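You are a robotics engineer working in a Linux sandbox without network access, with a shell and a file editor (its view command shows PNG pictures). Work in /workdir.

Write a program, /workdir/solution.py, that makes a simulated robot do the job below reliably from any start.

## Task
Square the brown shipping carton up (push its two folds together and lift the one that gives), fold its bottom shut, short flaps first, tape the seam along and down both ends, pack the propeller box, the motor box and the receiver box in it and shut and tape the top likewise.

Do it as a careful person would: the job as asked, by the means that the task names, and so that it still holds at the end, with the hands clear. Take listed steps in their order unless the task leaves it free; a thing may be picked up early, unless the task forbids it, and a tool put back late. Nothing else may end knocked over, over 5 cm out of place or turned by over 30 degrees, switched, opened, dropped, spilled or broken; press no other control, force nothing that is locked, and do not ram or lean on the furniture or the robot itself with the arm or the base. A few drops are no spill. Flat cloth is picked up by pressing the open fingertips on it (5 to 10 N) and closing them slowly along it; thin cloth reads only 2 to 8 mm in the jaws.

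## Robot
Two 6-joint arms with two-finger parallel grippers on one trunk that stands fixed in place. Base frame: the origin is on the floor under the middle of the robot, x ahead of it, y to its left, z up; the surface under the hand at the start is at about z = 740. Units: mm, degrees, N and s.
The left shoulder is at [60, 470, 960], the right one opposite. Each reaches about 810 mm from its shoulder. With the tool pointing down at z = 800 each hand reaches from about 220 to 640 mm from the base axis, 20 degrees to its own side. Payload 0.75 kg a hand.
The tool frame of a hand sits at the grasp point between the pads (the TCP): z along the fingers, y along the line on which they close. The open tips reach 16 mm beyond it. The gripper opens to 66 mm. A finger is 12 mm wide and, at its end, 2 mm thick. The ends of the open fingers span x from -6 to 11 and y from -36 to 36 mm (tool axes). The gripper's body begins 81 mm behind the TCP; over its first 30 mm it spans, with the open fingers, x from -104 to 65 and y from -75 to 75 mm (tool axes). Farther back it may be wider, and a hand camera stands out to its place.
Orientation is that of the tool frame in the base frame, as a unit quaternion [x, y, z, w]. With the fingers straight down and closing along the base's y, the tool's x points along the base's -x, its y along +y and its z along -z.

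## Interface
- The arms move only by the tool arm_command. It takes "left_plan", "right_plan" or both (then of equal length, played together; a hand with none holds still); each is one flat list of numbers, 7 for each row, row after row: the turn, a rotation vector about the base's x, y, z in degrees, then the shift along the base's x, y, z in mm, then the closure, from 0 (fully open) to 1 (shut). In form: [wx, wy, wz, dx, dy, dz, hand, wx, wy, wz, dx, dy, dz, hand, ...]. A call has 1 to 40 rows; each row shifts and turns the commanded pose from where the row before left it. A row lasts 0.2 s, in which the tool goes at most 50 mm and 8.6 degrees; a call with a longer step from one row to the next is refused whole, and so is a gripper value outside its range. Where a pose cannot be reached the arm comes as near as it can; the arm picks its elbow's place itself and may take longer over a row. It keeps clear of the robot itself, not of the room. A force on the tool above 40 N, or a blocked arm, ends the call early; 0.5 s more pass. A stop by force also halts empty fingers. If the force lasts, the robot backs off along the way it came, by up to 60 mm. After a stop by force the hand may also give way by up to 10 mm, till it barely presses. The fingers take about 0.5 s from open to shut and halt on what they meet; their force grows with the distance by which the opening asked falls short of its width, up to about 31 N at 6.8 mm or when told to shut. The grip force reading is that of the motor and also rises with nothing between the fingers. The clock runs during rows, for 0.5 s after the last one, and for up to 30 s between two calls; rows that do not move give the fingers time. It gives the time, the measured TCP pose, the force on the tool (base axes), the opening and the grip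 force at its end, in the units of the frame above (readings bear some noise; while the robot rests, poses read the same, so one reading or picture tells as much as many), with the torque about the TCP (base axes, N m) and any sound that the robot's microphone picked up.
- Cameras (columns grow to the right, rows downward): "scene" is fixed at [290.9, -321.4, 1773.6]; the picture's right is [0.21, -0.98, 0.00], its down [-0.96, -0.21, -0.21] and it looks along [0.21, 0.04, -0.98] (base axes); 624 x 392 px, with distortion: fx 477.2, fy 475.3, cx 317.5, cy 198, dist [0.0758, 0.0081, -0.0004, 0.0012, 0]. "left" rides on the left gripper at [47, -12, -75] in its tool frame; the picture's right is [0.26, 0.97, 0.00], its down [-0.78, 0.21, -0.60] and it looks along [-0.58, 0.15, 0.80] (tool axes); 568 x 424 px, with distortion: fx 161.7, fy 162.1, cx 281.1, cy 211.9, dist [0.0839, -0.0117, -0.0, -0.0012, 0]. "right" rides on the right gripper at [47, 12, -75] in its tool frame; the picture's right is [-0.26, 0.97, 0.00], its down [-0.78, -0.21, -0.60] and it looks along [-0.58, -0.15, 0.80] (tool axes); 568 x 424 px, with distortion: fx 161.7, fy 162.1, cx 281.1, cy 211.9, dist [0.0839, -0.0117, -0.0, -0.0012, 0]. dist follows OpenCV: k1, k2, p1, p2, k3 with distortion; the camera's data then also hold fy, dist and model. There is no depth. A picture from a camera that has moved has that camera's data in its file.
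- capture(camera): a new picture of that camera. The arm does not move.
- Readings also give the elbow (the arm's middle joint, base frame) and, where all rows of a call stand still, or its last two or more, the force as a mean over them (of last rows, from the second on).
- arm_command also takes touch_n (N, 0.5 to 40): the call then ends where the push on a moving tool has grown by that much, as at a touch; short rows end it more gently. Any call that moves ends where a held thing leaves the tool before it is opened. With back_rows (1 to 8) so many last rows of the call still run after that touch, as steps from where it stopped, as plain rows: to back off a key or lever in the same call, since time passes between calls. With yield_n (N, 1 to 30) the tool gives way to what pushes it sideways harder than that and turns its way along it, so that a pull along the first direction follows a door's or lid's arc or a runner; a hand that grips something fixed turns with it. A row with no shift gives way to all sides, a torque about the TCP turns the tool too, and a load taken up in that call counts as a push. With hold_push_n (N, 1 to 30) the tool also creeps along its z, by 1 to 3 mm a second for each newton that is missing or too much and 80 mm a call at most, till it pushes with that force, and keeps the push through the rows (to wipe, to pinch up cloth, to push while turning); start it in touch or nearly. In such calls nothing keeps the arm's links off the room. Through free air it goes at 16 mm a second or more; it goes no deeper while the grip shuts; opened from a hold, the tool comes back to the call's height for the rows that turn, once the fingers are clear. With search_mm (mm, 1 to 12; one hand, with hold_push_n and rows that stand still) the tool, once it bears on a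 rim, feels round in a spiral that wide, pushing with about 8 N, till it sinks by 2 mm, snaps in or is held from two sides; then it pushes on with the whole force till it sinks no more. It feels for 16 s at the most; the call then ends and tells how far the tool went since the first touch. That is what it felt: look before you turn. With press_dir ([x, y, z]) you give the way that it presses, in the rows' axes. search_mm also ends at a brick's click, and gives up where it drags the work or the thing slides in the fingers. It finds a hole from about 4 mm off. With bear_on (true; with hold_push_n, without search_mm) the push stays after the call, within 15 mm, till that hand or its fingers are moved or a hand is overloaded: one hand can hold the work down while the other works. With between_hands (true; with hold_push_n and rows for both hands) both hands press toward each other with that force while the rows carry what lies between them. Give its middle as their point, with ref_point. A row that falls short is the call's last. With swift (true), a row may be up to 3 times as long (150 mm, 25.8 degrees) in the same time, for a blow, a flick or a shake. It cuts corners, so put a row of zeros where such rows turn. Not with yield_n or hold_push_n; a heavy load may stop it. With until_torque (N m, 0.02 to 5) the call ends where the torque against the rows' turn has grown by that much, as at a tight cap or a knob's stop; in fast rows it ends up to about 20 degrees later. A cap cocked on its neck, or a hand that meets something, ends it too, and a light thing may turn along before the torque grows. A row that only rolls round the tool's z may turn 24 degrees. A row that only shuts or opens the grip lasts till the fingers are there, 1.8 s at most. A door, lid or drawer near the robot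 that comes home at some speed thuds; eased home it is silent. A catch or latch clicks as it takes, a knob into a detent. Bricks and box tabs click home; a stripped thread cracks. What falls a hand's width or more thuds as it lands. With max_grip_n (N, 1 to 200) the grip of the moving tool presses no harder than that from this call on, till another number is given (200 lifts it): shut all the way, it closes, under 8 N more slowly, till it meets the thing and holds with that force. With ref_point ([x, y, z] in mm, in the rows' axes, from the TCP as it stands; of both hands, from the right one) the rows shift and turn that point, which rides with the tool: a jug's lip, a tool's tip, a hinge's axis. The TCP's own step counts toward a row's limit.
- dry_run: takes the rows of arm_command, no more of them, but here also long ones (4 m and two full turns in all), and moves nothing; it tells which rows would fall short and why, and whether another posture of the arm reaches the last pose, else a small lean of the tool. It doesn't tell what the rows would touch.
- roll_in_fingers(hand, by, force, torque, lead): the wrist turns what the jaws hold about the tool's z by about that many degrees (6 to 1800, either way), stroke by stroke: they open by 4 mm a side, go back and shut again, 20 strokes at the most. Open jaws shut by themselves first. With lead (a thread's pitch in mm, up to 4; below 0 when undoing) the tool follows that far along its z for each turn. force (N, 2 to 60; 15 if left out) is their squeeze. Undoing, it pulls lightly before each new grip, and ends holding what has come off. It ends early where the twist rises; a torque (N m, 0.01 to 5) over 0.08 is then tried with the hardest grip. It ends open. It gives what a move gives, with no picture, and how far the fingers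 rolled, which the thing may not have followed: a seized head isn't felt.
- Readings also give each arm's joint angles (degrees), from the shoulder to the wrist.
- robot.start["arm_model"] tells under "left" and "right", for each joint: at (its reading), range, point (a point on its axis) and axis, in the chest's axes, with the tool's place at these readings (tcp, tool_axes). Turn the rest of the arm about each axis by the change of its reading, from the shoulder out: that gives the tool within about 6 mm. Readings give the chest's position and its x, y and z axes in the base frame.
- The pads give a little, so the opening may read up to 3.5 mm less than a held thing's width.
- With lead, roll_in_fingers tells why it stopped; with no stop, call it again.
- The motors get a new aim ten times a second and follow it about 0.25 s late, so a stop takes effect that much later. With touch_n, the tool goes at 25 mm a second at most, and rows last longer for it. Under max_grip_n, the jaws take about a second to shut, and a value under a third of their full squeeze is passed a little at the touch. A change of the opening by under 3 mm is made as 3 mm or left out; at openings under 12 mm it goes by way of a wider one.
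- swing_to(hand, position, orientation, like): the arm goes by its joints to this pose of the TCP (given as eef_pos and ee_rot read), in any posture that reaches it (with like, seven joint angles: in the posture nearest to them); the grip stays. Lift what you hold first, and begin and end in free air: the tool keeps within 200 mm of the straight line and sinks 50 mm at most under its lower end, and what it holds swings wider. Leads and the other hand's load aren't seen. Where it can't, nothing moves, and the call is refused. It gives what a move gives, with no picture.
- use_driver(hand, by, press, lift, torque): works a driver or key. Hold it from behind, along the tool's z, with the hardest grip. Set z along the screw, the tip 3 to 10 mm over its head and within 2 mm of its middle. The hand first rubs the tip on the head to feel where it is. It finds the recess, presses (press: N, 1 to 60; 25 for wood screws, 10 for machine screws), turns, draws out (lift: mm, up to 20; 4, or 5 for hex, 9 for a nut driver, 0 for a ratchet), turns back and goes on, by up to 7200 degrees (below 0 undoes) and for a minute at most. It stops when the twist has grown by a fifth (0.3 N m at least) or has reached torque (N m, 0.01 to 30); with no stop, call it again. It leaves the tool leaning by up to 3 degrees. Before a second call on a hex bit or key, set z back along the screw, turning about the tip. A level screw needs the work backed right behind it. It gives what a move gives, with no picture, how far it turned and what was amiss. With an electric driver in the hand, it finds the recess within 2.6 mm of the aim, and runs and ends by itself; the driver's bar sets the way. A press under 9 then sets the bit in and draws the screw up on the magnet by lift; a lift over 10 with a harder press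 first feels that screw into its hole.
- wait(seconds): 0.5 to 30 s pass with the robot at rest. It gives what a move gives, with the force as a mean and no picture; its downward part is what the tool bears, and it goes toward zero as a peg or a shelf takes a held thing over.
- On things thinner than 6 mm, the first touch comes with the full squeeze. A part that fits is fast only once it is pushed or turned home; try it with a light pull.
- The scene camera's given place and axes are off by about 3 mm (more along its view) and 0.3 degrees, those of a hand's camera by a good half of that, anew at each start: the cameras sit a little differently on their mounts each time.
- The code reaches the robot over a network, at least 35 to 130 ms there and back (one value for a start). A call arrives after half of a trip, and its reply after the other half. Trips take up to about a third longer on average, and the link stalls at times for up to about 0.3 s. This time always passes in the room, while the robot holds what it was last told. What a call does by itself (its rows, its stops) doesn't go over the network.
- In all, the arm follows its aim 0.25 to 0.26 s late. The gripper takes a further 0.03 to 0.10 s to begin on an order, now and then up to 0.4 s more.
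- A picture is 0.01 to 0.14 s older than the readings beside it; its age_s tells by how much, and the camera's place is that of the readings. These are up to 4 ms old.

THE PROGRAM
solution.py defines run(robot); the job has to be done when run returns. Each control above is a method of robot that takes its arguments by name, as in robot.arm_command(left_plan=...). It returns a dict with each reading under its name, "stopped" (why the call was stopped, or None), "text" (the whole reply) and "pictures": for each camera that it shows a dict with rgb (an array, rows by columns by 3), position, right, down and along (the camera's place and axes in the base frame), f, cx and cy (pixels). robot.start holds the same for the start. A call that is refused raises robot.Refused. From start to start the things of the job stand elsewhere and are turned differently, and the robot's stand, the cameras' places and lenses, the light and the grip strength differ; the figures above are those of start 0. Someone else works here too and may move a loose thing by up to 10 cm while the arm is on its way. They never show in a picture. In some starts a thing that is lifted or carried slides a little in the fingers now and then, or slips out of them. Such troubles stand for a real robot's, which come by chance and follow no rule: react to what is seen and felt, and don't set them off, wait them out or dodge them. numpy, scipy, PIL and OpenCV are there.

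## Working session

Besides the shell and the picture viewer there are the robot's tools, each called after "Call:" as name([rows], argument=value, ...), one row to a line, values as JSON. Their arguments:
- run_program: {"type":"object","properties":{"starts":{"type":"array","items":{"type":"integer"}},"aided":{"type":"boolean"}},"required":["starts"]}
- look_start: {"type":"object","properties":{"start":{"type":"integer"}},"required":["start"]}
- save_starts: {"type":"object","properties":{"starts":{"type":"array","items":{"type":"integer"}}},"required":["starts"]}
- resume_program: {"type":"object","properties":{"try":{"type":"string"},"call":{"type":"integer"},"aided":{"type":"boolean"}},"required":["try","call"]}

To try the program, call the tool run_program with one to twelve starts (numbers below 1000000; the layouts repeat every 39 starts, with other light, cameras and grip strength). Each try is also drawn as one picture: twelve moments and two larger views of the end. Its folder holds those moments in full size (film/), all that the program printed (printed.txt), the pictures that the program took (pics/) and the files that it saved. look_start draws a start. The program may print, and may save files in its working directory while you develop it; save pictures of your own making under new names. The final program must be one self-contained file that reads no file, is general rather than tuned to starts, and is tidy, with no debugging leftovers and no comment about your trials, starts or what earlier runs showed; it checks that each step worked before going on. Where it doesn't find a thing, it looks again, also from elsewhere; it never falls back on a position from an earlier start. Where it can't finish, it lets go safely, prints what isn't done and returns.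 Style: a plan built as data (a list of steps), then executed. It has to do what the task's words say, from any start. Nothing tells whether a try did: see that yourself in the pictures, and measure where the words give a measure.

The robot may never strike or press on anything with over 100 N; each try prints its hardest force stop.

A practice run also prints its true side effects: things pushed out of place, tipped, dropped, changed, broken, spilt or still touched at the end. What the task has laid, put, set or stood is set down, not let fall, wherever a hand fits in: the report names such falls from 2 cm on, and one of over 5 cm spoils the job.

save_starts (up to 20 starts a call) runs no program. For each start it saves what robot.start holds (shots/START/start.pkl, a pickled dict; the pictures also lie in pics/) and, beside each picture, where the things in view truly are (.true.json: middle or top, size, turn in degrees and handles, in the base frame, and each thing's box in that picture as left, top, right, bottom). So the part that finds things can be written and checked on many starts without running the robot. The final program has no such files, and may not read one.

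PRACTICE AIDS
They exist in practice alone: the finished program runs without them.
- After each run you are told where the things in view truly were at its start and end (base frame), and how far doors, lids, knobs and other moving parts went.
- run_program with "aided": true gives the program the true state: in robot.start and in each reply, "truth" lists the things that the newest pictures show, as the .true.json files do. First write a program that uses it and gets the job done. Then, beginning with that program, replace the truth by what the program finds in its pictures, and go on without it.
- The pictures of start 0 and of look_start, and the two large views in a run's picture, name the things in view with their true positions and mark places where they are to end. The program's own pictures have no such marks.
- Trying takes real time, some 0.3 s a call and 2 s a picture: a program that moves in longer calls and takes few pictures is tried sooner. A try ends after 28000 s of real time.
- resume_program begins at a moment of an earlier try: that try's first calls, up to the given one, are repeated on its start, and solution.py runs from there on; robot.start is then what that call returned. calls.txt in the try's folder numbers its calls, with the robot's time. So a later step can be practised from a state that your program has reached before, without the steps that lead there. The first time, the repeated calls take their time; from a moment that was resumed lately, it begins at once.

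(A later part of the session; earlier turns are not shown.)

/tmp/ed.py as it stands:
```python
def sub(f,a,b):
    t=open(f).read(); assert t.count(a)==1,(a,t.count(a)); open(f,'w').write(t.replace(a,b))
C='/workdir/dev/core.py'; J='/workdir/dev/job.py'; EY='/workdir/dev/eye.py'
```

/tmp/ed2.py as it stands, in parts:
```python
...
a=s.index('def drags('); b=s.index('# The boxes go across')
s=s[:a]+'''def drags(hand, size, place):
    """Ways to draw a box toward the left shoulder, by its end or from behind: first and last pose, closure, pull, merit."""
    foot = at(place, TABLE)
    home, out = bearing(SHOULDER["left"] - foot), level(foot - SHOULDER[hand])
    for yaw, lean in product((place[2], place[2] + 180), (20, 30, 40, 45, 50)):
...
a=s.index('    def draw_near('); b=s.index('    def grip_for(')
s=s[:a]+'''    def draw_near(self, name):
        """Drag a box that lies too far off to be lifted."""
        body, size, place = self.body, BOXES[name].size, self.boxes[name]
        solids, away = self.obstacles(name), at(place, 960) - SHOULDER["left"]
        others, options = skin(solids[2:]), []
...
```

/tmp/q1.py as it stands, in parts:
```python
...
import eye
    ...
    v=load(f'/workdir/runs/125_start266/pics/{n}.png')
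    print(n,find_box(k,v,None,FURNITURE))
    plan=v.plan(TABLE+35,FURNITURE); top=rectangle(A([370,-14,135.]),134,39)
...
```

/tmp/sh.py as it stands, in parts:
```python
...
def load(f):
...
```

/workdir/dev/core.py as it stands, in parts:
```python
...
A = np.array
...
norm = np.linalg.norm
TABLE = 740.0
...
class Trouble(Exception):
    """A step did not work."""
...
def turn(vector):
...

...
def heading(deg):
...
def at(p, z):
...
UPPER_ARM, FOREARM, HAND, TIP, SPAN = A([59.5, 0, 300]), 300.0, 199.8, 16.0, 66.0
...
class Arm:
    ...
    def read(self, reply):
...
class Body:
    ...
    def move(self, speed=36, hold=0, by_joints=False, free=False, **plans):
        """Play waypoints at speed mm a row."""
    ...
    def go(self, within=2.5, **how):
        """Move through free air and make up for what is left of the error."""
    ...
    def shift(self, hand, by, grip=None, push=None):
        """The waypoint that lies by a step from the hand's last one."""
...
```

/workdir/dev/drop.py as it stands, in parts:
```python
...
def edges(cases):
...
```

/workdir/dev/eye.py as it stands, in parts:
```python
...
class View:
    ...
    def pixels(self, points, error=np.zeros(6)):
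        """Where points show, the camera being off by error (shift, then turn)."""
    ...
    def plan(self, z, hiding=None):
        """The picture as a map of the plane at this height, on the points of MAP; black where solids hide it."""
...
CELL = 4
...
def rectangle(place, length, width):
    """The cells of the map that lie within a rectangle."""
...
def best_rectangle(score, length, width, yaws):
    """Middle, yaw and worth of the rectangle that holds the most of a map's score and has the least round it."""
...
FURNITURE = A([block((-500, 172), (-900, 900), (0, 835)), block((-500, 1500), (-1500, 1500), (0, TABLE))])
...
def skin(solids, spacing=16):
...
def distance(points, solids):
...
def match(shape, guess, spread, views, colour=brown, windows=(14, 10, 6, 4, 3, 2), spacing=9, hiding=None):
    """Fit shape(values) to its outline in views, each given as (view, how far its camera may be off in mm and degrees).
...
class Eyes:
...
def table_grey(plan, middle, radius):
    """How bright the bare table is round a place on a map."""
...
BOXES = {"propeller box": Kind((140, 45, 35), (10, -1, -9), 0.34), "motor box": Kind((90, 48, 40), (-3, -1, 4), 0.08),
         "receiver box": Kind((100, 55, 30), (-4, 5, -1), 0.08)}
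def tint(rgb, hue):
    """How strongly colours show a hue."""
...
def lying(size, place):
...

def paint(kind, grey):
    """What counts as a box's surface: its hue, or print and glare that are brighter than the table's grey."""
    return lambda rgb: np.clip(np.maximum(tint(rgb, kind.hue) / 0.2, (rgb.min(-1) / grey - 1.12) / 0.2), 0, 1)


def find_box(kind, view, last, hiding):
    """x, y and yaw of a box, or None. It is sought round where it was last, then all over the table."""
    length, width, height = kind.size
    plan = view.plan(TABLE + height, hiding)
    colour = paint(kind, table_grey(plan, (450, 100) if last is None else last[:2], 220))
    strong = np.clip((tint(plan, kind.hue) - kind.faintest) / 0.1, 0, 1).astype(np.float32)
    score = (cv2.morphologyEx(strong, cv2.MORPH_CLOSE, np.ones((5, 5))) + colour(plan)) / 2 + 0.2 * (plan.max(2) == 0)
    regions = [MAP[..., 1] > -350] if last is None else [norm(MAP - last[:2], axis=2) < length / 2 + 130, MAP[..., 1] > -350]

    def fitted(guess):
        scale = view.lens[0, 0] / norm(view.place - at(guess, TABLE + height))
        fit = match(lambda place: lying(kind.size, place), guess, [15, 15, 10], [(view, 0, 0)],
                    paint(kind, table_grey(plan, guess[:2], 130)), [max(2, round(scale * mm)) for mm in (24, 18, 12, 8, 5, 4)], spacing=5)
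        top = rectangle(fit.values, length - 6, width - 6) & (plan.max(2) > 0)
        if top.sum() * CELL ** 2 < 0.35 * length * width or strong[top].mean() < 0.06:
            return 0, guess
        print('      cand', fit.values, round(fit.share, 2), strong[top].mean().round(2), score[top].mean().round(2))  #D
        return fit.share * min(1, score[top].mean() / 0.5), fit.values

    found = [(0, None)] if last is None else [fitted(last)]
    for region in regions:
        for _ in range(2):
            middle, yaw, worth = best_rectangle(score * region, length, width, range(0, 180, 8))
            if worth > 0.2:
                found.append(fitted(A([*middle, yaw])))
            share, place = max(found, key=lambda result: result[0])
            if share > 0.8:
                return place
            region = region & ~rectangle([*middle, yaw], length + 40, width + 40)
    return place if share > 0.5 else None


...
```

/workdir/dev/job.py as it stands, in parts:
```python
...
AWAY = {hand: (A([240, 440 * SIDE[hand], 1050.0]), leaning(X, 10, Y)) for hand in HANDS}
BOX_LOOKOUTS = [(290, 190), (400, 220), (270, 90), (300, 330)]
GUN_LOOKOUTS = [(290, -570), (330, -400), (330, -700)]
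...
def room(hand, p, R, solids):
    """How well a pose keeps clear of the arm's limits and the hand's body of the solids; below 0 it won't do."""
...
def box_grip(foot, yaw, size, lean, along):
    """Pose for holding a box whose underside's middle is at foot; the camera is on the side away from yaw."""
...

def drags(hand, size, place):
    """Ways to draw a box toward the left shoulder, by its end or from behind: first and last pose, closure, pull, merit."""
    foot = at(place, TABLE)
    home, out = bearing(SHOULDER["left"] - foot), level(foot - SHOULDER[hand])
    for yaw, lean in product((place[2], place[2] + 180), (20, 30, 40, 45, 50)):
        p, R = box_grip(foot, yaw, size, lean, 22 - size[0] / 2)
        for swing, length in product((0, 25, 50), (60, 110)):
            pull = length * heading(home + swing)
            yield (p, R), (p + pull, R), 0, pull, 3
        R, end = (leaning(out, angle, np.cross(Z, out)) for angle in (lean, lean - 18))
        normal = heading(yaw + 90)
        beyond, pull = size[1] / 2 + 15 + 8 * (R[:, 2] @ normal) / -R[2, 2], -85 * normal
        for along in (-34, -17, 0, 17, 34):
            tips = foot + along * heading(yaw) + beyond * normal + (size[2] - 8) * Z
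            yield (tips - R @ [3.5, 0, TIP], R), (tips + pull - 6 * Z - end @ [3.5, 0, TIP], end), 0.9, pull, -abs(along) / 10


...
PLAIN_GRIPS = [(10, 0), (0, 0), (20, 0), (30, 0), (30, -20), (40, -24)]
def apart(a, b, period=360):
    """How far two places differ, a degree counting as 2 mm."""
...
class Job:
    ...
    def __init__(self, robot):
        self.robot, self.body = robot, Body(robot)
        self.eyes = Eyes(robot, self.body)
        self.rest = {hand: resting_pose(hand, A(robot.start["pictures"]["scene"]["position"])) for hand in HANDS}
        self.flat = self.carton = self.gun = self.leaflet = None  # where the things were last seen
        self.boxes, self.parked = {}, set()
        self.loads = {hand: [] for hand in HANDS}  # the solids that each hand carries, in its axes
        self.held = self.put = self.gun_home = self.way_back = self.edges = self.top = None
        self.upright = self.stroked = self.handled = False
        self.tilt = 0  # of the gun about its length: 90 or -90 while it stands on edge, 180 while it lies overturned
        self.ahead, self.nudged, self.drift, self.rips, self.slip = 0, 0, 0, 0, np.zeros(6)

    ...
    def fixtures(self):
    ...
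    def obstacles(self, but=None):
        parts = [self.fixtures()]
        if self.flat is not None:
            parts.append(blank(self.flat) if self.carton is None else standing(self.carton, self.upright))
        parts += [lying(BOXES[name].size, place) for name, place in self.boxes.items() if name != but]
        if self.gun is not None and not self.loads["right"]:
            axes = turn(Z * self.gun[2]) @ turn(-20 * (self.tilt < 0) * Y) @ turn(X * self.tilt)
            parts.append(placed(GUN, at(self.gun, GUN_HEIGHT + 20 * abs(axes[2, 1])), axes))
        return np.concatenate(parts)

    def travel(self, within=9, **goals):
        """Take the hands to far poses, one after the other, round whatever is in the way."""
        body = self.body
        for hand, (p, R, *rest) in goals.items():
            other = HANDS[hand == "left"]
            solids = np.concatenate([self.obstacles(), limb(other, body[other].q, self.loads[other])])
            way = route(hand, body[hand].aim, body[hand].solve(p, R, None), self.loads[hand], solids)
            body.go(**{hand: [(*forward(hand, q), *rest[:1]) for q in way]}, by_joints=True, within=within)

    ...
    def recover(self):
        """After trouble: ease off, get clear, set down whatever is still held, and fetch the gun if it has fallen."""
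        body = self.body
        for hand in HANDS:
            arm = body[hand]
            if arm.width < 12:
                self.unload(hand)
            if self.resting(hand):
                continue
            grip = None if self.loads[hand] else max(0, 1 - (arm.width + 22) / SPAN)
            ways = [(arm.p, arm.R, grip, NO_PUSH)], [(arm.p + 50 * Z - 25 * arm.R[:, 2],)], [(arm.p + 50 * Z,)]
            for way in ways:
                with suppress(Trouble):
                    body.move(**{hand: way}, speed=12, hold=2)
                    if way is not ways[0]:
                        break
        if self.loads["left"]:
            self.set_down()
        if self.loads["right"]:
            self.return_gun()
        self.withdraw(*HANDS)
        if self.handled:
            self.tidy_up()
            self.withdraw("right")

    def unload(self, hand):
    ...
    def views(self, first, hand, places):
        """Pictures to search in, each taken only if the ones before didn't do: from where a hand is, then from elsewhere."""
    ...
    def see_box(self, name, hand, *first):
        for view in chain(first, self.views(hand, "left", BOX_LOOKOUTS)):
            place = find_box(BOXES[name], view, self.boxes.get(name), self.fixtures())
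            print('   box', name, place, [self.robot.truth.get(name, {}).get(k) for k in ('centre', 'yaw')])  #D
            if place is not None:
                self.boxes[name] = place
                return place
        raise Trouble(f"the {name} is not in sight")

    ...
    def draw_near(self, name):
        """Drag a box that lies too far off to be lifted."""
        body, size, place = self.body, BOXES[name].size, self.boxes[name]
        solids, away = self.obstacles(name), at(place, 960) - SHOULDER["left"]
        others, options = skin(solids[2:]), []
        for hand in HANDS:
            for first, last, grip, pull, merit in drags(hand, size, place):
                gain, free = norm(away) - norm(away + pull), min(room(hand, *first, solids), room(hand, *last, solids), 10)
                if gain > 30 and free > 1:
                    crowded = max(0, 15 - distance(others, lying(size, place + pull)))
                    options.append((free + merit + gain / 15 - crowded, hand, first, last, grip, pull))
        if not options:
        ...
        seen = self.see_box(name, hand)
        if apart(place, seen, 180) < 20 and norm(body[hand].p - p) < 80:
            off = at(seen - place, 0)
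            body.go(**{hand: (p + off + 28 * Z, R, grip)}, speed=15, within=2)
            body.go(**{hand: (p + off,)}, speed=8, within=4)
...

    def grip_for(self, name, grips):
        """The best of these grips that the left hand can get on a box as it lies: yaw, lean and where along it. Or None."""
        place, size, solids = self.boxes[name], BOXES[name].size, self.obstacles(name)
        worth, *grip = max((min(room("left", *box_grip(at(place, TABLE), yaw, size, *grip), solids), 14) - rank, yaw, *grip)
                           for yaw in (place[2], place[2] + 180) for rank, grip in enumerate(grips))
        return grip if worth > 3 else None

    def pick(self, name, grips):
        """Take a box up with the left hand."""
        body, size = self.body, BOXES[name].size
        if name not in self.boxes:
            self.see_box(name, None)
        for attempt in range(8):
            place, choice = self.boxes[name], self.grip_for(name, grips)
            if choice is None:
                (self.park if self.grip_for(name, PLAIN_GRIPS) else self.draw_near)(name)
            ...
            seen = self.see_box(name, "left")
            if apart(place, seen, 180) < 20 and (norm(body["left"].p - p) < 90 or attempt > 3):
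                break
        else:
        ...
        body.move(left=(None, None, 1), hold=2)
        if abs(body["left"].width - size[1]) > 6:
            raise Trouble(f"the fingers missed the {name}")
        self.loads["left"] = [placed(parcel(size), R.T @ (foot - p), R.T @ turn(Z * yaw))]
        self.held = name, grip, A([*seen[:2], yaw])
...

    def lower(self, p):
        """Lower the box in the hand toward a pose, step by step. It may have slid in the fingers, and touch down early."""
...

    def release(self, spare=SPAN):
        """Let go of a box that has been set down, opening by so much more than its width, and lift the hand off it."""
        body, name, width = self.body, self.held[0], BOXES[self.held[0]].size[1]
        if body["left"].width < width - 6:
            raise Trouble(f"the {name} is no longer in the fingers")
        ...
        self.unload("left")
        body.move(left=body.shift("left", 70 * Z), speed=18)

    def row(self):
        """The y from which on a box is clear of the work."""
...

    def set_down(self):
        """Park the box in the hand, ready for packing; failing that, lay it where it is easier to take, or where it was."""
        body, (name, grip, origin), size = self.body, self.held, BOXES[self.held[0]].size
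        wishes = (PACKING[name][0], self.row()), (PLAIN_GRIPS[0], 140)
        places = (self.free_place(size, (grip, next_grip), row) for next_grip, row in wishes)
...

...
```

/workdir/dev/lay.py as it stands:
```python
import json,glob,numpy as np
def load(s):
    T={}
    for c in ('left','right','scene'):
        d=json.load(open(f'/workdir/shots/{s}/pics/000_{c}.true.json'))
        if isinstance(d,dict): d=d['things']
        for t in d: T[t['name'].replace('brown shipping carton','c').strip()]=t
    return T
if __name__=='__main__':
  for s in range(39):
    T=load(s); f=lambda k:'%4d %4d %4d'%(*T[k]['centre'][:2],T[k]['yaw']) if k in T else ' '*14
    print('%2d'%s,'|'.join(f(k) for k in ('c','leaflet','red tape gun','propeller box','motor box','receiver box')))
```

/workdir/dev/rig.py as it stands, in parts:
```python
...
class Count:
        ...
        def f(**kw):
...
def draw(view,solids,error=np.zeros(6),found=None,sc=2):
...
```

View /tmp/m.png

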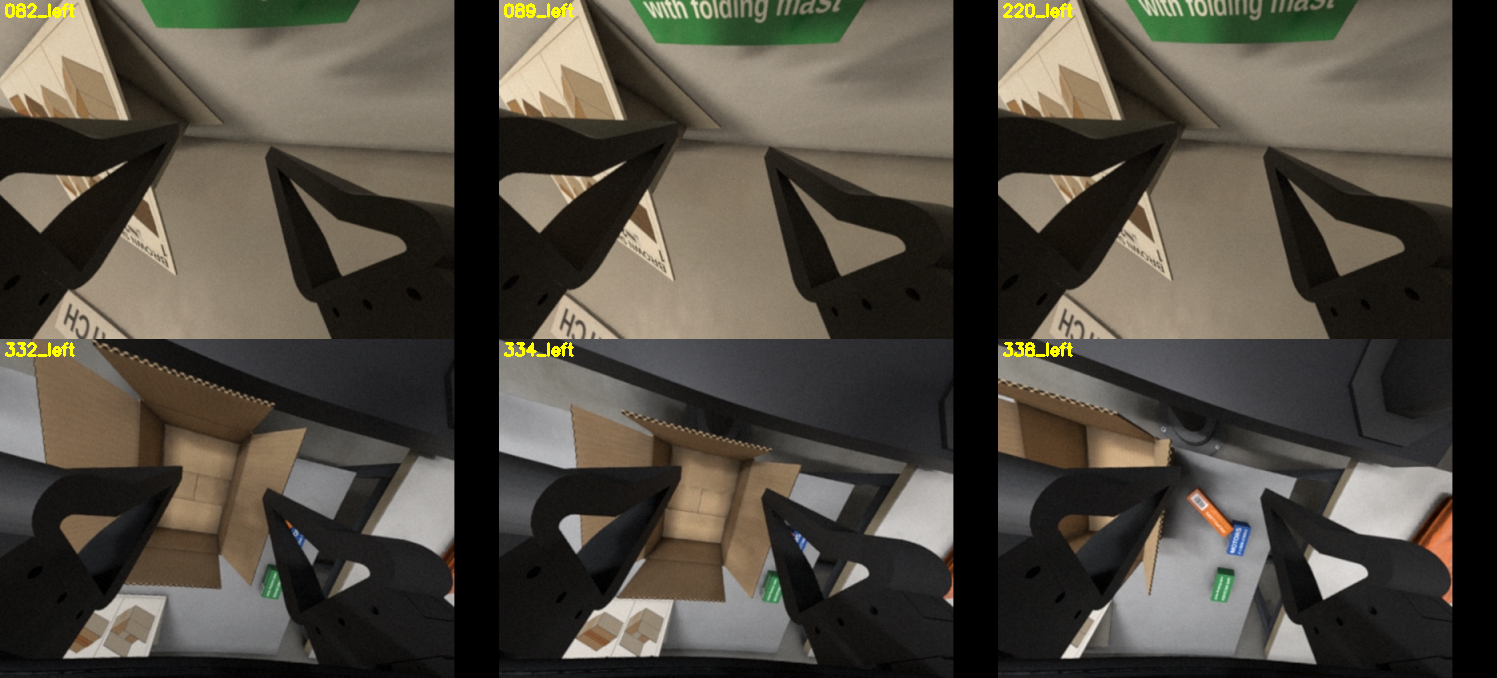

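```bash
cd /workdir; cat > /tmp/e4.py <<'EOF'
exec(open('/tmp/ed.py').read())
# ---- finder
sub(EY,'''def paint(kind, grey):''','''def tipped(kind):
    """A box turned onto its next long side."""
    length, width, height = kind.size
    return kind._replace(size=(length, height, width))


def paint(kind, grey):''')
sub(EY,'''    """x, y and yaw of a box, or None. It is sought round where it was last, then all over the table."""''',
'''    """How well a box fits, and its x, y and yaw. It is sought round where it was last, then all over the table."""''')
sub(EY,'''    score = (cv2.morphologyEx(strong, cv2.MORPH_CLOSE, np.ones((5, 5))) + colour(plan)) / 2 + 0.2 * (plan.max(2) == 0)
''','''    score = (cv2.morphologyEx(strong, cv2.MORPH_CLOSE, np.ones((5, 5))) + colour(plan)) / 2 + 0.2 * (plan.max(2) == 0)
    narrow = cv2.morphologyEx(colour(plan).astype(np.float32), cv2.MORPH_TOPHAT, np.ones((21, 21)))
''')
sub(EY,'''        if top.sum() * CELL ** 2 < 0.35 * length * width or strong[top].mean() < 0.06:
            return 0, guess
''','''        if top.sum() * CELL ** 2 < 0.35 * length * width:
            return 0, guess
        washed_out = fit.share > 0.8 and (tint(plan[top], kind.hue) > 0.08).mean() > 0.2
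        if strong[top].mean() < 0.06:
            return 0.6 * washed_out, fit.values
''')
sub(EY,'''    found = [(0, None)] if last is None else [fitted(last)]
    for region in regions:
        for _ in range(2):
            middle, yaw, worth = best_rectangle(score * region, length, width, range(0, 180, 8))
            if worth > 0.2:
                found.append(fitted(A([*middle, yaw])))
            share, place = max(found, key=lambda result: result[0])
            if share > 0.8:
                return place
            region = region & ~rectangle([*middle, yaw], length + 40, width + 40)
    return place if share > 0.5 else None
''','''    best = (0, None) if last is None else fitted(last)
    for promise in [score * region for region in regions] + [narrow * regions[-1]]:
        for _ in range(2):
            middle, yaw, worth = best_rectangle(promise, length, width, range(0, 180, 8))
            if worth > 0.2:
                best = max(best, fitted(A([*middle, yaw])), key=lambda result: result[0])
            if best[0] > 0.8:
                return best
            promise = promise * ~rectangle([*middle, yaw], length + 40, width + 40)
    return best
''')
sub(J,'BOX_LOOKOUTS = [(290, 190), (400, 220), (270, 90), (300, 330)]','BOX_LOOKOUTS = [(290, 190), (400, 220), (370, 60), (270, 90), (300, 330), (450, 140)]')
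sub(J,'''        for view in chain(first, self.views(hand, "left", BOX_LOOKOUTS)):
            place = find_box(BOXES[name], view, self.boxes.get(name), self.fixtures())
            print('   box', name, place, [self.robot.truth.get(name, {}).get(k) for k in ('centre', 'yaw')])  #D
            if place is not None:
                self.boxes[name] = place
                return place
''','''        kinds = [self.kinds[name], tipped(self.kinds[name])] if name in self.fallen else [self.kinds[name]]
        for view in chain(first, self.views(hand, "left", BOX_LOOKOUTS)):
            fits = [(*find_box(kind, view, self.boxes.get(name), self.fixtures()), kind) for kind in kinds]
            share, place, kind = max(fits, key=lambda fit: fit[0])
            print('   box', name, place, [self.robot.truth.get(name, {}).get(k) for k in ('centre', 'yaw')], [(round(f[0], 2), f[2].size) for f in fits])  #D
            if share > 0.5:
                self.boxes[name], self.kinds[name] = place, kind
                return place
''')
sub(J,'''        self.boxes, self.parked = {}, set()
''','''        self.boxes, self.kinds = {}, dict(BOXES)  # where the boxes lie, and which way up
        self.parked, self.fallen = set(), set()
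''')
sub(J,'lying(BOXES[name].size, place) for name, place in self.boxes.items()','lying(self.kinds[name].size, place) for name, place in self.boxes.items()')
sub(J,'''            if arm.width < 12:
                self.unload(hand)
''','''            if arm.width < 12:
                if hand == "left" and self.loads[hand]:
                    self.fallen.add(self.held[0])
                self.unload(hand)
''')
# ---- drag
sub(J,'''        body, size, place = self.body, BOXES[name].size, self.boxes[name]
        solids, away''','''        body, size, place = self.body, self.kinds[name].size, self.boxes[name]
        solids, away''')
sub(J,'''        if apart(place, seen, 180) < 20 and norm(body[hand].p - p) < 80:
            off = at(seen - place, 0)
''','''        if apart(place, seen, 180) < 20:
            off = at(seen - place, 0)
            if norm(body[hand].p - p) > 80:
                self.travel(**{hand: (p + 60 * Z, R, 0)}, within=5)
''')
# ---- pick
sub(J,'''        place, size, solids = self.boxes[name], BOXES[name].size, self.obstacles(name)
''','''        place, size, solids = self.boxes[name], self.kinds[name].size, self.obstacles(name)
''')
sub(J,'''        return grip if worth > 3 else None
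''','''        return grip if worth > 3 and (grips is PLAIN_GRIPS or size == BOXES[name].size) else None
''')
sub(J,'''        body, size = self.body, BOXES[name].size
        if name not in self.boxes:
            self.see_box(name, None)
        for attempt in range(8):
            place, choice = self.boxes[name], self.grip_for(name, grips)
''','''        body = self.body
        if name not in self.boxes:
            self.see_box(name, None)
        for attempt in range(8):
            place, size, choice = self.boxes[name], self.kinds[name].size, self.grip_for(name, grips)
''')
sub(J,'''            if apart(place, seen, 180) < 20 and (norm(body["left"].p - p) < 90 or attempt > 3):
''','''            self.fallen.discard(name)
            if size == self.kinds[name].size and apart(place, seen, 180) < 20 and (norm(body["left"].p - p) < 90 or attempt > 1):
''')
sub(J,'''        if abs(body["left"].width - size[1]) > 6:
            raise Trouble(f"the fingers missed the {name}")
''','''        if abs(body["left"].width + 2 - size[2]) < 3.5:
            self.kinds[name] = tipped(self.kinds[name])
            raise Trouble(f"the {name} lies on another side than it seemed")
        if abs(body["left"].width - size[1]) > 6:
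            raise Trouble(f"the fingers missed the {name}")
''')
sub(J,'''    def release(self, spare=SPAN):
        """Let go of a box that has been set down, opening by so much more than its width, and lift the hand off it."""
        body, name, width = self.body, self.held[0], BOXES[self.held[0]].size[1]
''','''    def release(self, spare=SPAN, aside=0):
        """Let go of a box that has been set down, opening by so much more than its width, and take the hand off it."""
        body, name, width = self.body, self.held[0], self.kinds[self.held[0]].size[1]
''')
sub(J,'''        body.move(left=body.shift("left", 70 * Z), speed=18)

    def row(self):''','''        body.move(left=[body.shift("left", aside), body.shift("left", aside + 70 * Z)], speed=18)

    def row(self):''')
sub(J,'''        body, (name, grip, origin), size = self.body, self.held, BOXES[self.held[0]].size
        wishes''','''        body, (name, grip, origin), size = self.body, self.held, self.kinds[self.held[0]].size
        if size != BOXES[name].size and self.lay_flat():
            return
        wishes''')
sub(J,'''    def set_down(self):''','''    def lay_flat(self):
        """Lean a box that is held on its narrow side past its balance on a free spot, and let it settle. False if there is none."""
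        body, (name, grip, _), solids = self.body, self.held, self.obstacles()
        size, others, options = self.kinds[name].size, skin(solids[2:]), []
        xs, ys = np.arange(max(self.edges[0], 235) + 70, 620, 30), np.arange(60, self.edges[1] - 45, 30)
        for place in map(A, product(xs, ys, range(-90, 91, 30))):
            if distance(others, lying(np.add(BOXES[name].size, (30, 70, 0)), place)) > 2:
                for toward in heading(place[2] + 90), heading(place[2] - 90):
                    p, R = leaning_box_grip(place, toward, size, grip)
                    options.append((min(room("left", p + step, R, solids) for step in (0, 45 * toward, 70 * Z)), place, toward, p, R))
        free, place, toward, p, R = max(options, key=lambda option: option[0], default=[0] * 5)
        print('    lay flat', free, place, toward, len(options))  #D
        if free <= 0:
            return False
        self.travel(left=(p + 65 * Z, R), within=5)
        body.go(left=(p + 30 * Z,), speed=16, within=4)
        self.lower(p)
        self.release(16, 45 * toward + 10 * Z)
        self.boxes[name], self.kinds[name] = place, BOXES[name]
        self.see_box(name, None)
        return True

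    def set_down(self):''')
sub(J,'''def drags(hand, size, place):''','''def leaning_box_grip(place, toward, size, grip):
    """Pose in which a box stands on a long edge, leaning so far toward one side that it will settle at a place."""
    edge = at(place, TABLE) - size[2] / 2 * toward
    p, R = box_grip(edge - size[1] / 2 * toward, place[2], size, *grip)
    roll = turn((math.degrees(math.atan2(size[1], size[2])) + 10) * np.cross(Z, toward))
    return edge + roll @ (p - edge), roll @ R


def drags(hand, size, place):''')
EOF
python3 /tmp/e4.py; cat /tmp/f.py; grep -n "find_box" dev/*.py /tmp/f.py | grep -v "_[0-9]*.py"; sed -i 's/print(n,find_box(k,v,None,FURNITURE))/print(n,find_box(k,v,None,FURNITURE))/' /tmp/q1.py; python3 /tmp/q1.py; python3 -c "
import pickle; print(len(pickle.load(open('/tmp/boxset.pkl','rb'))), len(pickle.load(open('/tmp/bt.pkl','rb'))))"
```

```text
"""offline run on a layout with perfect sight: f.py start [last stage]"""
import sys; sys.path.insert(0,'/workdir/dev')
from rig import *; from job import *
import lay, job, eye
n=int(sys.argv[1]); T=lay.load(n); F=Fake(n); V=View(F.start['pictures']['scene'])
import os; rng=np.random.default_rng([n,int(os.environ.get('NOISE',0))]); SH=rng.normal(size=3)*[6,6,1]*('NOISE' in os.environ)
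pl=lambda k:A([*T[k]['centre'][:2],T[k]['yaw']],float)+SH
def blank_(s):
    if s.flat is None: s.flat=pl('c') if 'c' in T else find_blank(V)
    s.withdraw(*HANDS); return s.flat
Job.see_blank=blank_
Job.see_box=lambda s,name,*v:s.boxes.setdefault(name,pl(name))
def sg(s,*v):
    if s.gun is None: s.gun=pl('red tape gun') if 'red tape gun' in T else A([460,-560,10.])
    s.gun_home=s.gun; return s.gun
Job.see_gun=sg
def fc(v,g,*a):
    g=g.copy()
    if g[3]==88: g[3]=91
    return Fit(g,1,0,0)
job.shear_seen=lambda *a:0; job.find_carton=fc; job.match_carton=fc; job.taped=lambda *a:1; job.inside_shares=lambda *a:(1,1); job.TRIES=1
Eyes.calibrate=lambda *a:None
job.match_gun=lambda v,p,x,*a:(x,1); job.match=lambda sh,g,*a,**k:Fit(g,1,0,0)
job.table_edges=lambda v:A(eye.table_edges(V))+[float(os.environ.get('NEAR',0)),0]
if job.find_leaflet(V) is not None: F.clear=skin(leaflet(job.find_leaflet(V))[:,:]*1,16)[:0]; F.leaf=leaflet(job.find_leaflet(V))
F.clear=None
_fl=job.find_leaflet
def fl(v):
    j=Count.job
    if j.nudged: F.leaf=leaflet(j.leaflet); return j.leaflet
    return _fl(V)
job.find_leaflet=fl
play(F,0,int(sys.argv[2]) if sys.argv[2:] else 99)
dev/eye.py:488:def find_box(kind, view, last, hiding):
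dev/job.py:423:            fits = [(*find_box(kind, view, self.boxes.get(name), self.fixtures()), kind) for kind in kinds]
      cand [ 739.9 -320.5    0.3] 0.07 0.06 0.48
      cand [ 735.9 -321.4    0.5] 0.06 0.07 0.47
026_scene (np.float64(0.06491962030475687), array([ 739.9, -320.5,    0.3]))
  tint pct [-0.   0.1  0.2  0.3  0.4] grey 162.3273
  card tint [0.2 0.3 0.3 0.3]
      cand [385.1  -1.7 134.6] 0.31 0.2 0.52
      cand [422.7 -88.5 112.4] 0.15 0.11 0.53
      cand [384.9  -1.5 134.7] 0.32 0.2 0.52
032_left (np.float64(0.3181818181818182), array([384.9,  -1.5, 134.7]))
  tint pct [-0.   0.1  0.3  0.3  0.4] grey 196.2134
  card tint [-0.  -0.   0.2  0.2]
      cand [345.3   9.3 134.9] 0.4 0.29 0.58
      cand [351.3   3.3 134.7] 0.42 0.29 0.58
037_left (np.float64(0.4186046511627907), array([351.3,   3.3, 134.7]))
  tint pct [-0.   0.1  0.3  0.4  0.4] grey 197.74953
  card tint None
      cand [346.5   6.5 136. ] 0.25 0.08 0.32
      cand [346.5   6.5 136. ] 0.25 0.08 0.32
035_left (np.float64(0.1592917149217882), array([346.5,   6.5, 136. ]))
  tint pct [-0.   0.1  0.2  0.3  0.4] grey 193.83789
  card tint [-0.   0.   0.2  0.2]
558 663
```

```bash
cd /workdir; cat > /tmp/q3.py <<'EOF'
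import sys; sys.path.insert(0,'/workdir/dev')
from pics import *
k=BOXES['propeller box']; ims=[]
for n in ('026_scene','032_left'):
    v=load(f'/workdir/runs/125_start266/pics/{n}.png'); plan=v.plan(TABLE+35,FURNITURE); g=A([370,-14,135.])
    grey=table_grey(plan,g[:2],130)
    for nm,col in (('old',paint(k,grey)),('sum',lambda rgb: np.clip(np.maximum(tint(rgb,k.hue),0)/0.2+np.maximum(rgb.mean(-1)/grey-1.12,0)/0.2,0,1))):
        scale=v.lens[0,0]/norm(v.place-at(g,775))
        fit=match(lambda p:lying(k.size,p),g,[15,15,10],[(v,0,0)],col,[max(2,round(scale*mm)) for mm in (24,18,12,8,5,4)],spacing=5)
        print(n,nm,grey,fit.values,fit.share)
        c=v.pixels(A([at(g,770)]))[0].astype(int); im=draw(v,lying(k.size,fit.values),found=(0,fit.edges[0][1]),sc=3)
        cm=cv2.resize((col(v.rgb)*255).astype(np.uint8),None,fx=3,fy=3)[...,None].repeat(3,2)
        y0,x0=max(0,3*c[1]-200),max(0,3*c[0]-200)
        ims.append(np.vstack([cv2.resize(a[y0:y0+400,x0:x0+400],(380,380)) for a in (im,cm)]))
cv2.imwrite('/tmp/m.png',np.hstack(ims))
EOF
python3 /tmp/q3.py
```

```text
026_scene old 170.00992 [375.1 -11.3 136.2] 0.7244897959183674
026_scene sum 170.00992 [375.1 -11.3 136.2] 0.7448979591836735
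032_left old 213.29933 [371.1 -16.2 134.8] 0.9204545454545454
032_left sum 213.29933 [371.1 -16.2 134.8] 0.9204545454545454
```

View /tmp/m.png

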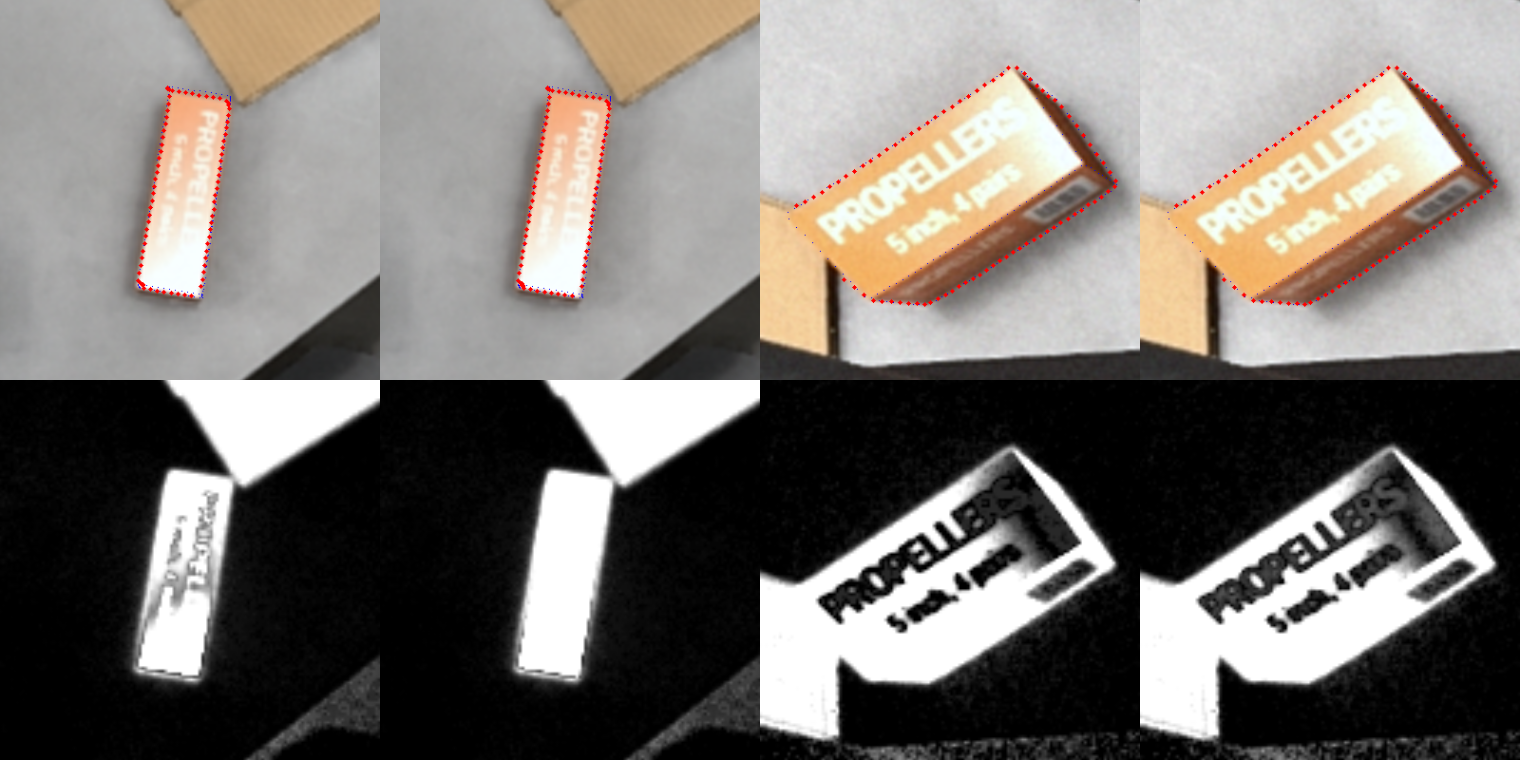

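```bash
cd /workdir; ls dev | head -80; wc -l dev/*.py | tail -30; cat /tmp/e4.py | head -250
```

```text
L
S
TE.py
TL
TS.py
V
__pycache__
boxset.py
build.py
core.py
core_085.py
core_116.py
core_125.py
crop.py
drop.py
eye.py
eye_080.py
eye_082.py
eye_100.py
eye_101.py
eye_109.py
eye_116.py
fric.py
geo.py
gun.py
head.txt
job.py
job_066.py
job_067.py
job_069.py
job_075.py
job_080.py
job_082.py
job_083.py
job_085.py
job_090.py
job_100.py
job_101.py
job_105.py
job_109.py
job_116.py
job_119.py
job_121.py
job_125.py
lay.py
lib.py
mo.py
mont.py
ortho.py
pics.py
pk_stub.py
plan.py
rig.py
sol_dev.py
solution_088.py
solution_101.py
solution_116.py
solution_121.py
solution_125.py
tp.py
unused.py
    983 dev/job_082.py
   1041 dev/job_083.py
   1064 dev/job_085.py
   1070 dev/job_090.py
   1128 dev/job_100.py
   1128 dev/job_101.py
   1210 dev/job_105.py
   1206 dev/job_109.py
   1232 dev/job_116.py
   1235 dev/job_119.py
   1245 dev/job_121.py
   1263 dev/job_125.py
     12 dev/lay.py
    161 dev/lib.py
    106 dev/mo.py
     10 dev/mont.py
     16 dev/ortho.py
     11 dev/pics.py
     15 dev/pk_stub.py
     18 dev/plan.py
    131 dev/rig.py
      3 dev/sol_dev.py
   1915 dev/solution_088.py
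   1993 dev/solution_101.py
   2142 dev/solution_116.py
   2153 dev/solution_121.py
   2171 dev/solution_125.py
    108 dev/tp.py
     22 dev/unused.py
  34933 total
exec(open('/tmp/ed.py').read())
# ---- finder
sub(EY,'''def paint(kind, grey):''','''def tipped(kind):
    """A box turned onto its next long side."""
    length, width, height = kind.size
    return kind._replace(size=(length, height, width))


def paint(kind, grey):''')
sub(EY,'''    """x, y and yaw of a box, or None. It is sought round where it was last, then all over the table."""''',
'''    """How well a box fits, and its x, y and yaw. It is sought round where it was last, then all over the table."""''')
sub(EY,'''    score = (cv2.morphologyEx(strong, cv2.MORPH_CLOSE, np.ones((5, 5))) + colour(plan)) / 2 + 0.2 * (plan.max(2) == 0)
''','''    score = (cv2.morphologyEx(strong, cv2.MORPH_CLOSE, np.ones((5, 5))) + colour(plan)) / 2 + 0.2 * (plan.max(2) == 0)
    narrow = cv2.morphologyEx(colour(plan).astype(np.float32), cv2.MORPH_TOPHAT, np.ones((21, 21)))
''')
sub(EY,'''        if top.sum() * CELL ** 2 < 0.35 * length * width or strong[top].mean() < 0.06:
            return 0, guess
''','''        if top.sum() * CELL ** 2 < 0.35 * length * width:
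            return 0, guess
        washed_out = fit.share > 0.8 and (tint(plan[top], kind.hue) > 0.08).mean() > 0.2
        if strong[top].mean() < 0.06:
            return 0.6 * washed_out, fit.values
''')
sub(EY,'''    found = [(0, None)] if last is None else [fitted(last)]
    for region in regions:
        for _ in range(2):
            middle, yaw, worth = best_rectangle(score * region, length, width, range(0, 180, 8))
            if worth > 0.2:
                found.append(fitted(A([*middle, yaw])))
            share, place = max(found, key=lambda result: result[0])
            if share > 0.8:
                return place
            region = region & ~rectangle([*middle, yaw], length + 40, width + 40)
    return place if share > 0.5 else None
''','''    best = (0, None) if last is None else fitted(last)
    for promise in [score * region for region in regions] + [narrow * regions[-1]]:
        for _ in range(2):
            middle, yaw, worth = best_rectangle(promise, length, width, range(0, 180, 8))
            if worth > 0.2:
                best = max(best, fitted(A([*middle, yaw])), key=lambda result: result[0])
            if best[0] > 0.8:
                return best
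            promise = promise * ~rectangle([*middle, yaw], length + 40, width + 40)
    return best
''')
sub(J,'BOX_LOOKOUTS = [(290, 190), (400, 220), (270, 90), (300, 330)]','BOX_LOOKOUTS = [(290, 190), (400, 220), (370, 60), (270, 90), (300, 330), (450, 140)]')
sub(J,'''        for view in chain(first, self.views(hand, "left", BOX_LOOKOUTS)):
            place = find_box(BOXES[name], view, self.boxes.get(name), self.fixtures())
            print('   box', name, place, [self.robot.truth.get(name, {}).get(k) for k in ('centre', 'yaw')])  #D
            if place is not None:
                self.boxes[name] = place
                return place
''','''        kinds = [self.kinds[name], tipped(self.kinds[name])] if name in self.fallen else [self.kinds[name]]
        for view in chain(first, self.views(hand, "left", BOX_LOOKOUTS)):
            fits = [(*find_box(kind, view, self.boxes.get(name), self.fixtures()), kind) for kind in kinds]
            share, place, kind = max(fits, key=lambda fit: fit[0])
            print('   box', name, place, [self.robot.truth.get(name, {}).get(k) for k in ('centre', 'yaw')], [(round(f[0], 2), f[2].size) for f in fits])  #D
            if share > 0.5:
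                self.boxes[name], self.kinds[name] = place, kind
                return place
''')
sub(J,'''        self.boxes, self.parked = {}, set()
''','''        self.boxes, self.kinds = {}, dict(BOXES)  # where the boxes lie, and which way up
        self.parked, self.fallen = set(), set()
''')
sub(J,'lying(BOXES[name].size, place) for name, place in self.boxes.items()','lying(self.kinds[name].size, place) for name, place in self.boxes.items()')
sub(J,'''            if arm.width < 12:
                self.unload(hand)
''','''            if arm.width < 12:
                if hand == "left" and self.loads[hand]:
                    self.fallen.add(self.held[0])
                self.unload(hand)
''')
# ---- drag
sub(J,'''        body, size, place = self.body, BOXES[name].size, self.boxes[name]
        solids, away''','''        body, size, place = self.body, self.kinds[name].size, self.boxes[name]
        solids, away''')
sub(J,'''        if apart(place, seen, 180) < 20 and norm(body[hand].p - p) < 80:
            off = at(seen - place, 0)
''','''        if apart(place, seen, 180) < 20:
            off = at(seen - place, 0)
            if norm(body[hand].p - p) > 80:
                self.travel(**{hand: (p + 60 * Z, R, 0)}, within=5)
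''')
# ---- pick
sub(J,'''        place, size, solids = self.boxes[name], BOXES[name].size, self.obstacles(name)
''','''        place, size, solids = self.boxes[name], self.kinds[name].size, self.obstacles(name)
''')
sub(J,'''        return grip if worth > 3 else None
''','''        return grip if worth > 3 and (grips is PLAIN_GRIPS or size == BOXES[name].size) else None
''')
sub(J,'''        body, size = self.body, BOXES[name].size
        if name not in self.boxes:
            self.see_box(name, None)
        for attempt in range(8):
            place, choice = self.boxes[name], self.grip_for(name, grips)
''','''        body = self.body
        if name not in self.boxes:
            self.see_box(name, None)
        for attempt in range(8):
            place, size, choice = self.boxes[name], self.kinds[name].size, self.grip_for(name, grips)
''')
sub(J,'''            if apart(place, seen, 180) < 20 and (norm(body["left"].p - p) < 90 or attempt > 3):
''','''            self.fallen.discard(name)
            if size == self.kinds[name].size and apart(place, seen, 180) < 20 and (norm(body["left"].p - p) < 90 or attempt > 1):
''')
sub(J,'''        if abs(body["left"].width - size[1]) > 6:
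            raise Trouble(f"the fingers missed the {name}")
''','''        if abs(body["left"].width + 2 - size[2]) < 3.5:
            self.kinds[name] = tipped(self.kinds[name])
            raise Trouble(f"the {name} lies on another side than it seemed")
        if abs(body["left"].width - size[1]) > 6:
            raise Trouble(f"the fingers missed the {name}")
''')
sub(J,'''    def release(self, spare=SPAN):
        """Let go of a box that has been set down, opening by so much more than its width, and lift the hand off it."""
        body, name, width = self.body, self.held[0], BOXES[self.held[0]].size[1]
''','''    def release(self, spare=SPAN, aside=0):
        """Let go of a box that has been set down, opening by so much more than its width, and take the hand off it."""
        body, name, width = self.body, self.held[0], self.kinds[self.held[0]].size[1]
''')
sub(J,'''        body.move(left=body.shift("left", 70 * Z), speed=18)

    def row(self):''','''        body.move(left=[body.shift("left", aside), body.shift("left", aside + 70 * Z)], speed=18)

    def row(self):''')
sub(J,'''        body, (name, grip, origin), size = self.body, self.held, BOXES[self.held[0]].size
        wishes''','''        body, (name, grip, origin), size = self.body, self.held, self.kinds[self.held[0]].size
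        if size != BOXES[name].size and self.lay_flat():
            return
        wishes''')
sub(J,'''    def set_down(self):''','''    def lay_flat(self):
        """Lean a box that is held on its narrow side past its balance on a free spot, and let it settle. False if there is none."""
        body, (name, grip, _), solids = self.body, self.held, self.obstacles()
        size, others, options = self.kinds[name].size, skin(solids[2:]), []
        xs, ys = np.arange(max(self.edges[0], 235) + 70, 620, 30), np.arange(60, self.edges[1] - 45, 30)
        for place in map(A, product(xs, ys, range(-90, 91, 30))):
            if distance(others, lying(np.add(BOXES[name].size, (30, 70, 0)), place)) > 2:
                for toward in heading(place[2] + 90), heading(place[2] - 90):
                    p, R = leaning_box_grip(place, toward, size, grip)
                    options.append((min(room("left", p + step, R, solids) for step in (0, 45 * toward, 70 * Z)), place, toward, p, R))
        free, place, toward, p, R = max(options, key=lambda option: option[0], default=[0] * 5)
        print('    lay flat', free, place, toward, len(options))  #D
        if free <= 0:
            return False
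        self.travel(left=(p + 65 * Z, R), within=5)
        body.go(left=(p + 30 * Z,), speed=16, within=4)
        self.lower(p)
        self.release(16, 45 * toward + 10 * Z)
        self.boxes[name], self.kinds[name] = place, BOXES[name]
        self.see_box(name, None)
        return True

    def set_down(self):''')
sub(J,'''def drags(hand, size, place):''','''def leaning_box_grip(place, toward, size, grip):
    """Pose in which a box stands on a long edge, leaning so far toward one side that it will settle at a place."""
    edge = at(place, TABLE) - size[2] / 2 * toward
    p, R = box_grip(edge - size[1] / 2 * toward, place[2], size, *grip)
    roll = turn((math.degrees(math.atan2(size[1], size[2])) + 10) * np.cross(Z, toward))
    return edge + roll @ (p - edge), roll @ R


def drags(hand, size, place):''')
```

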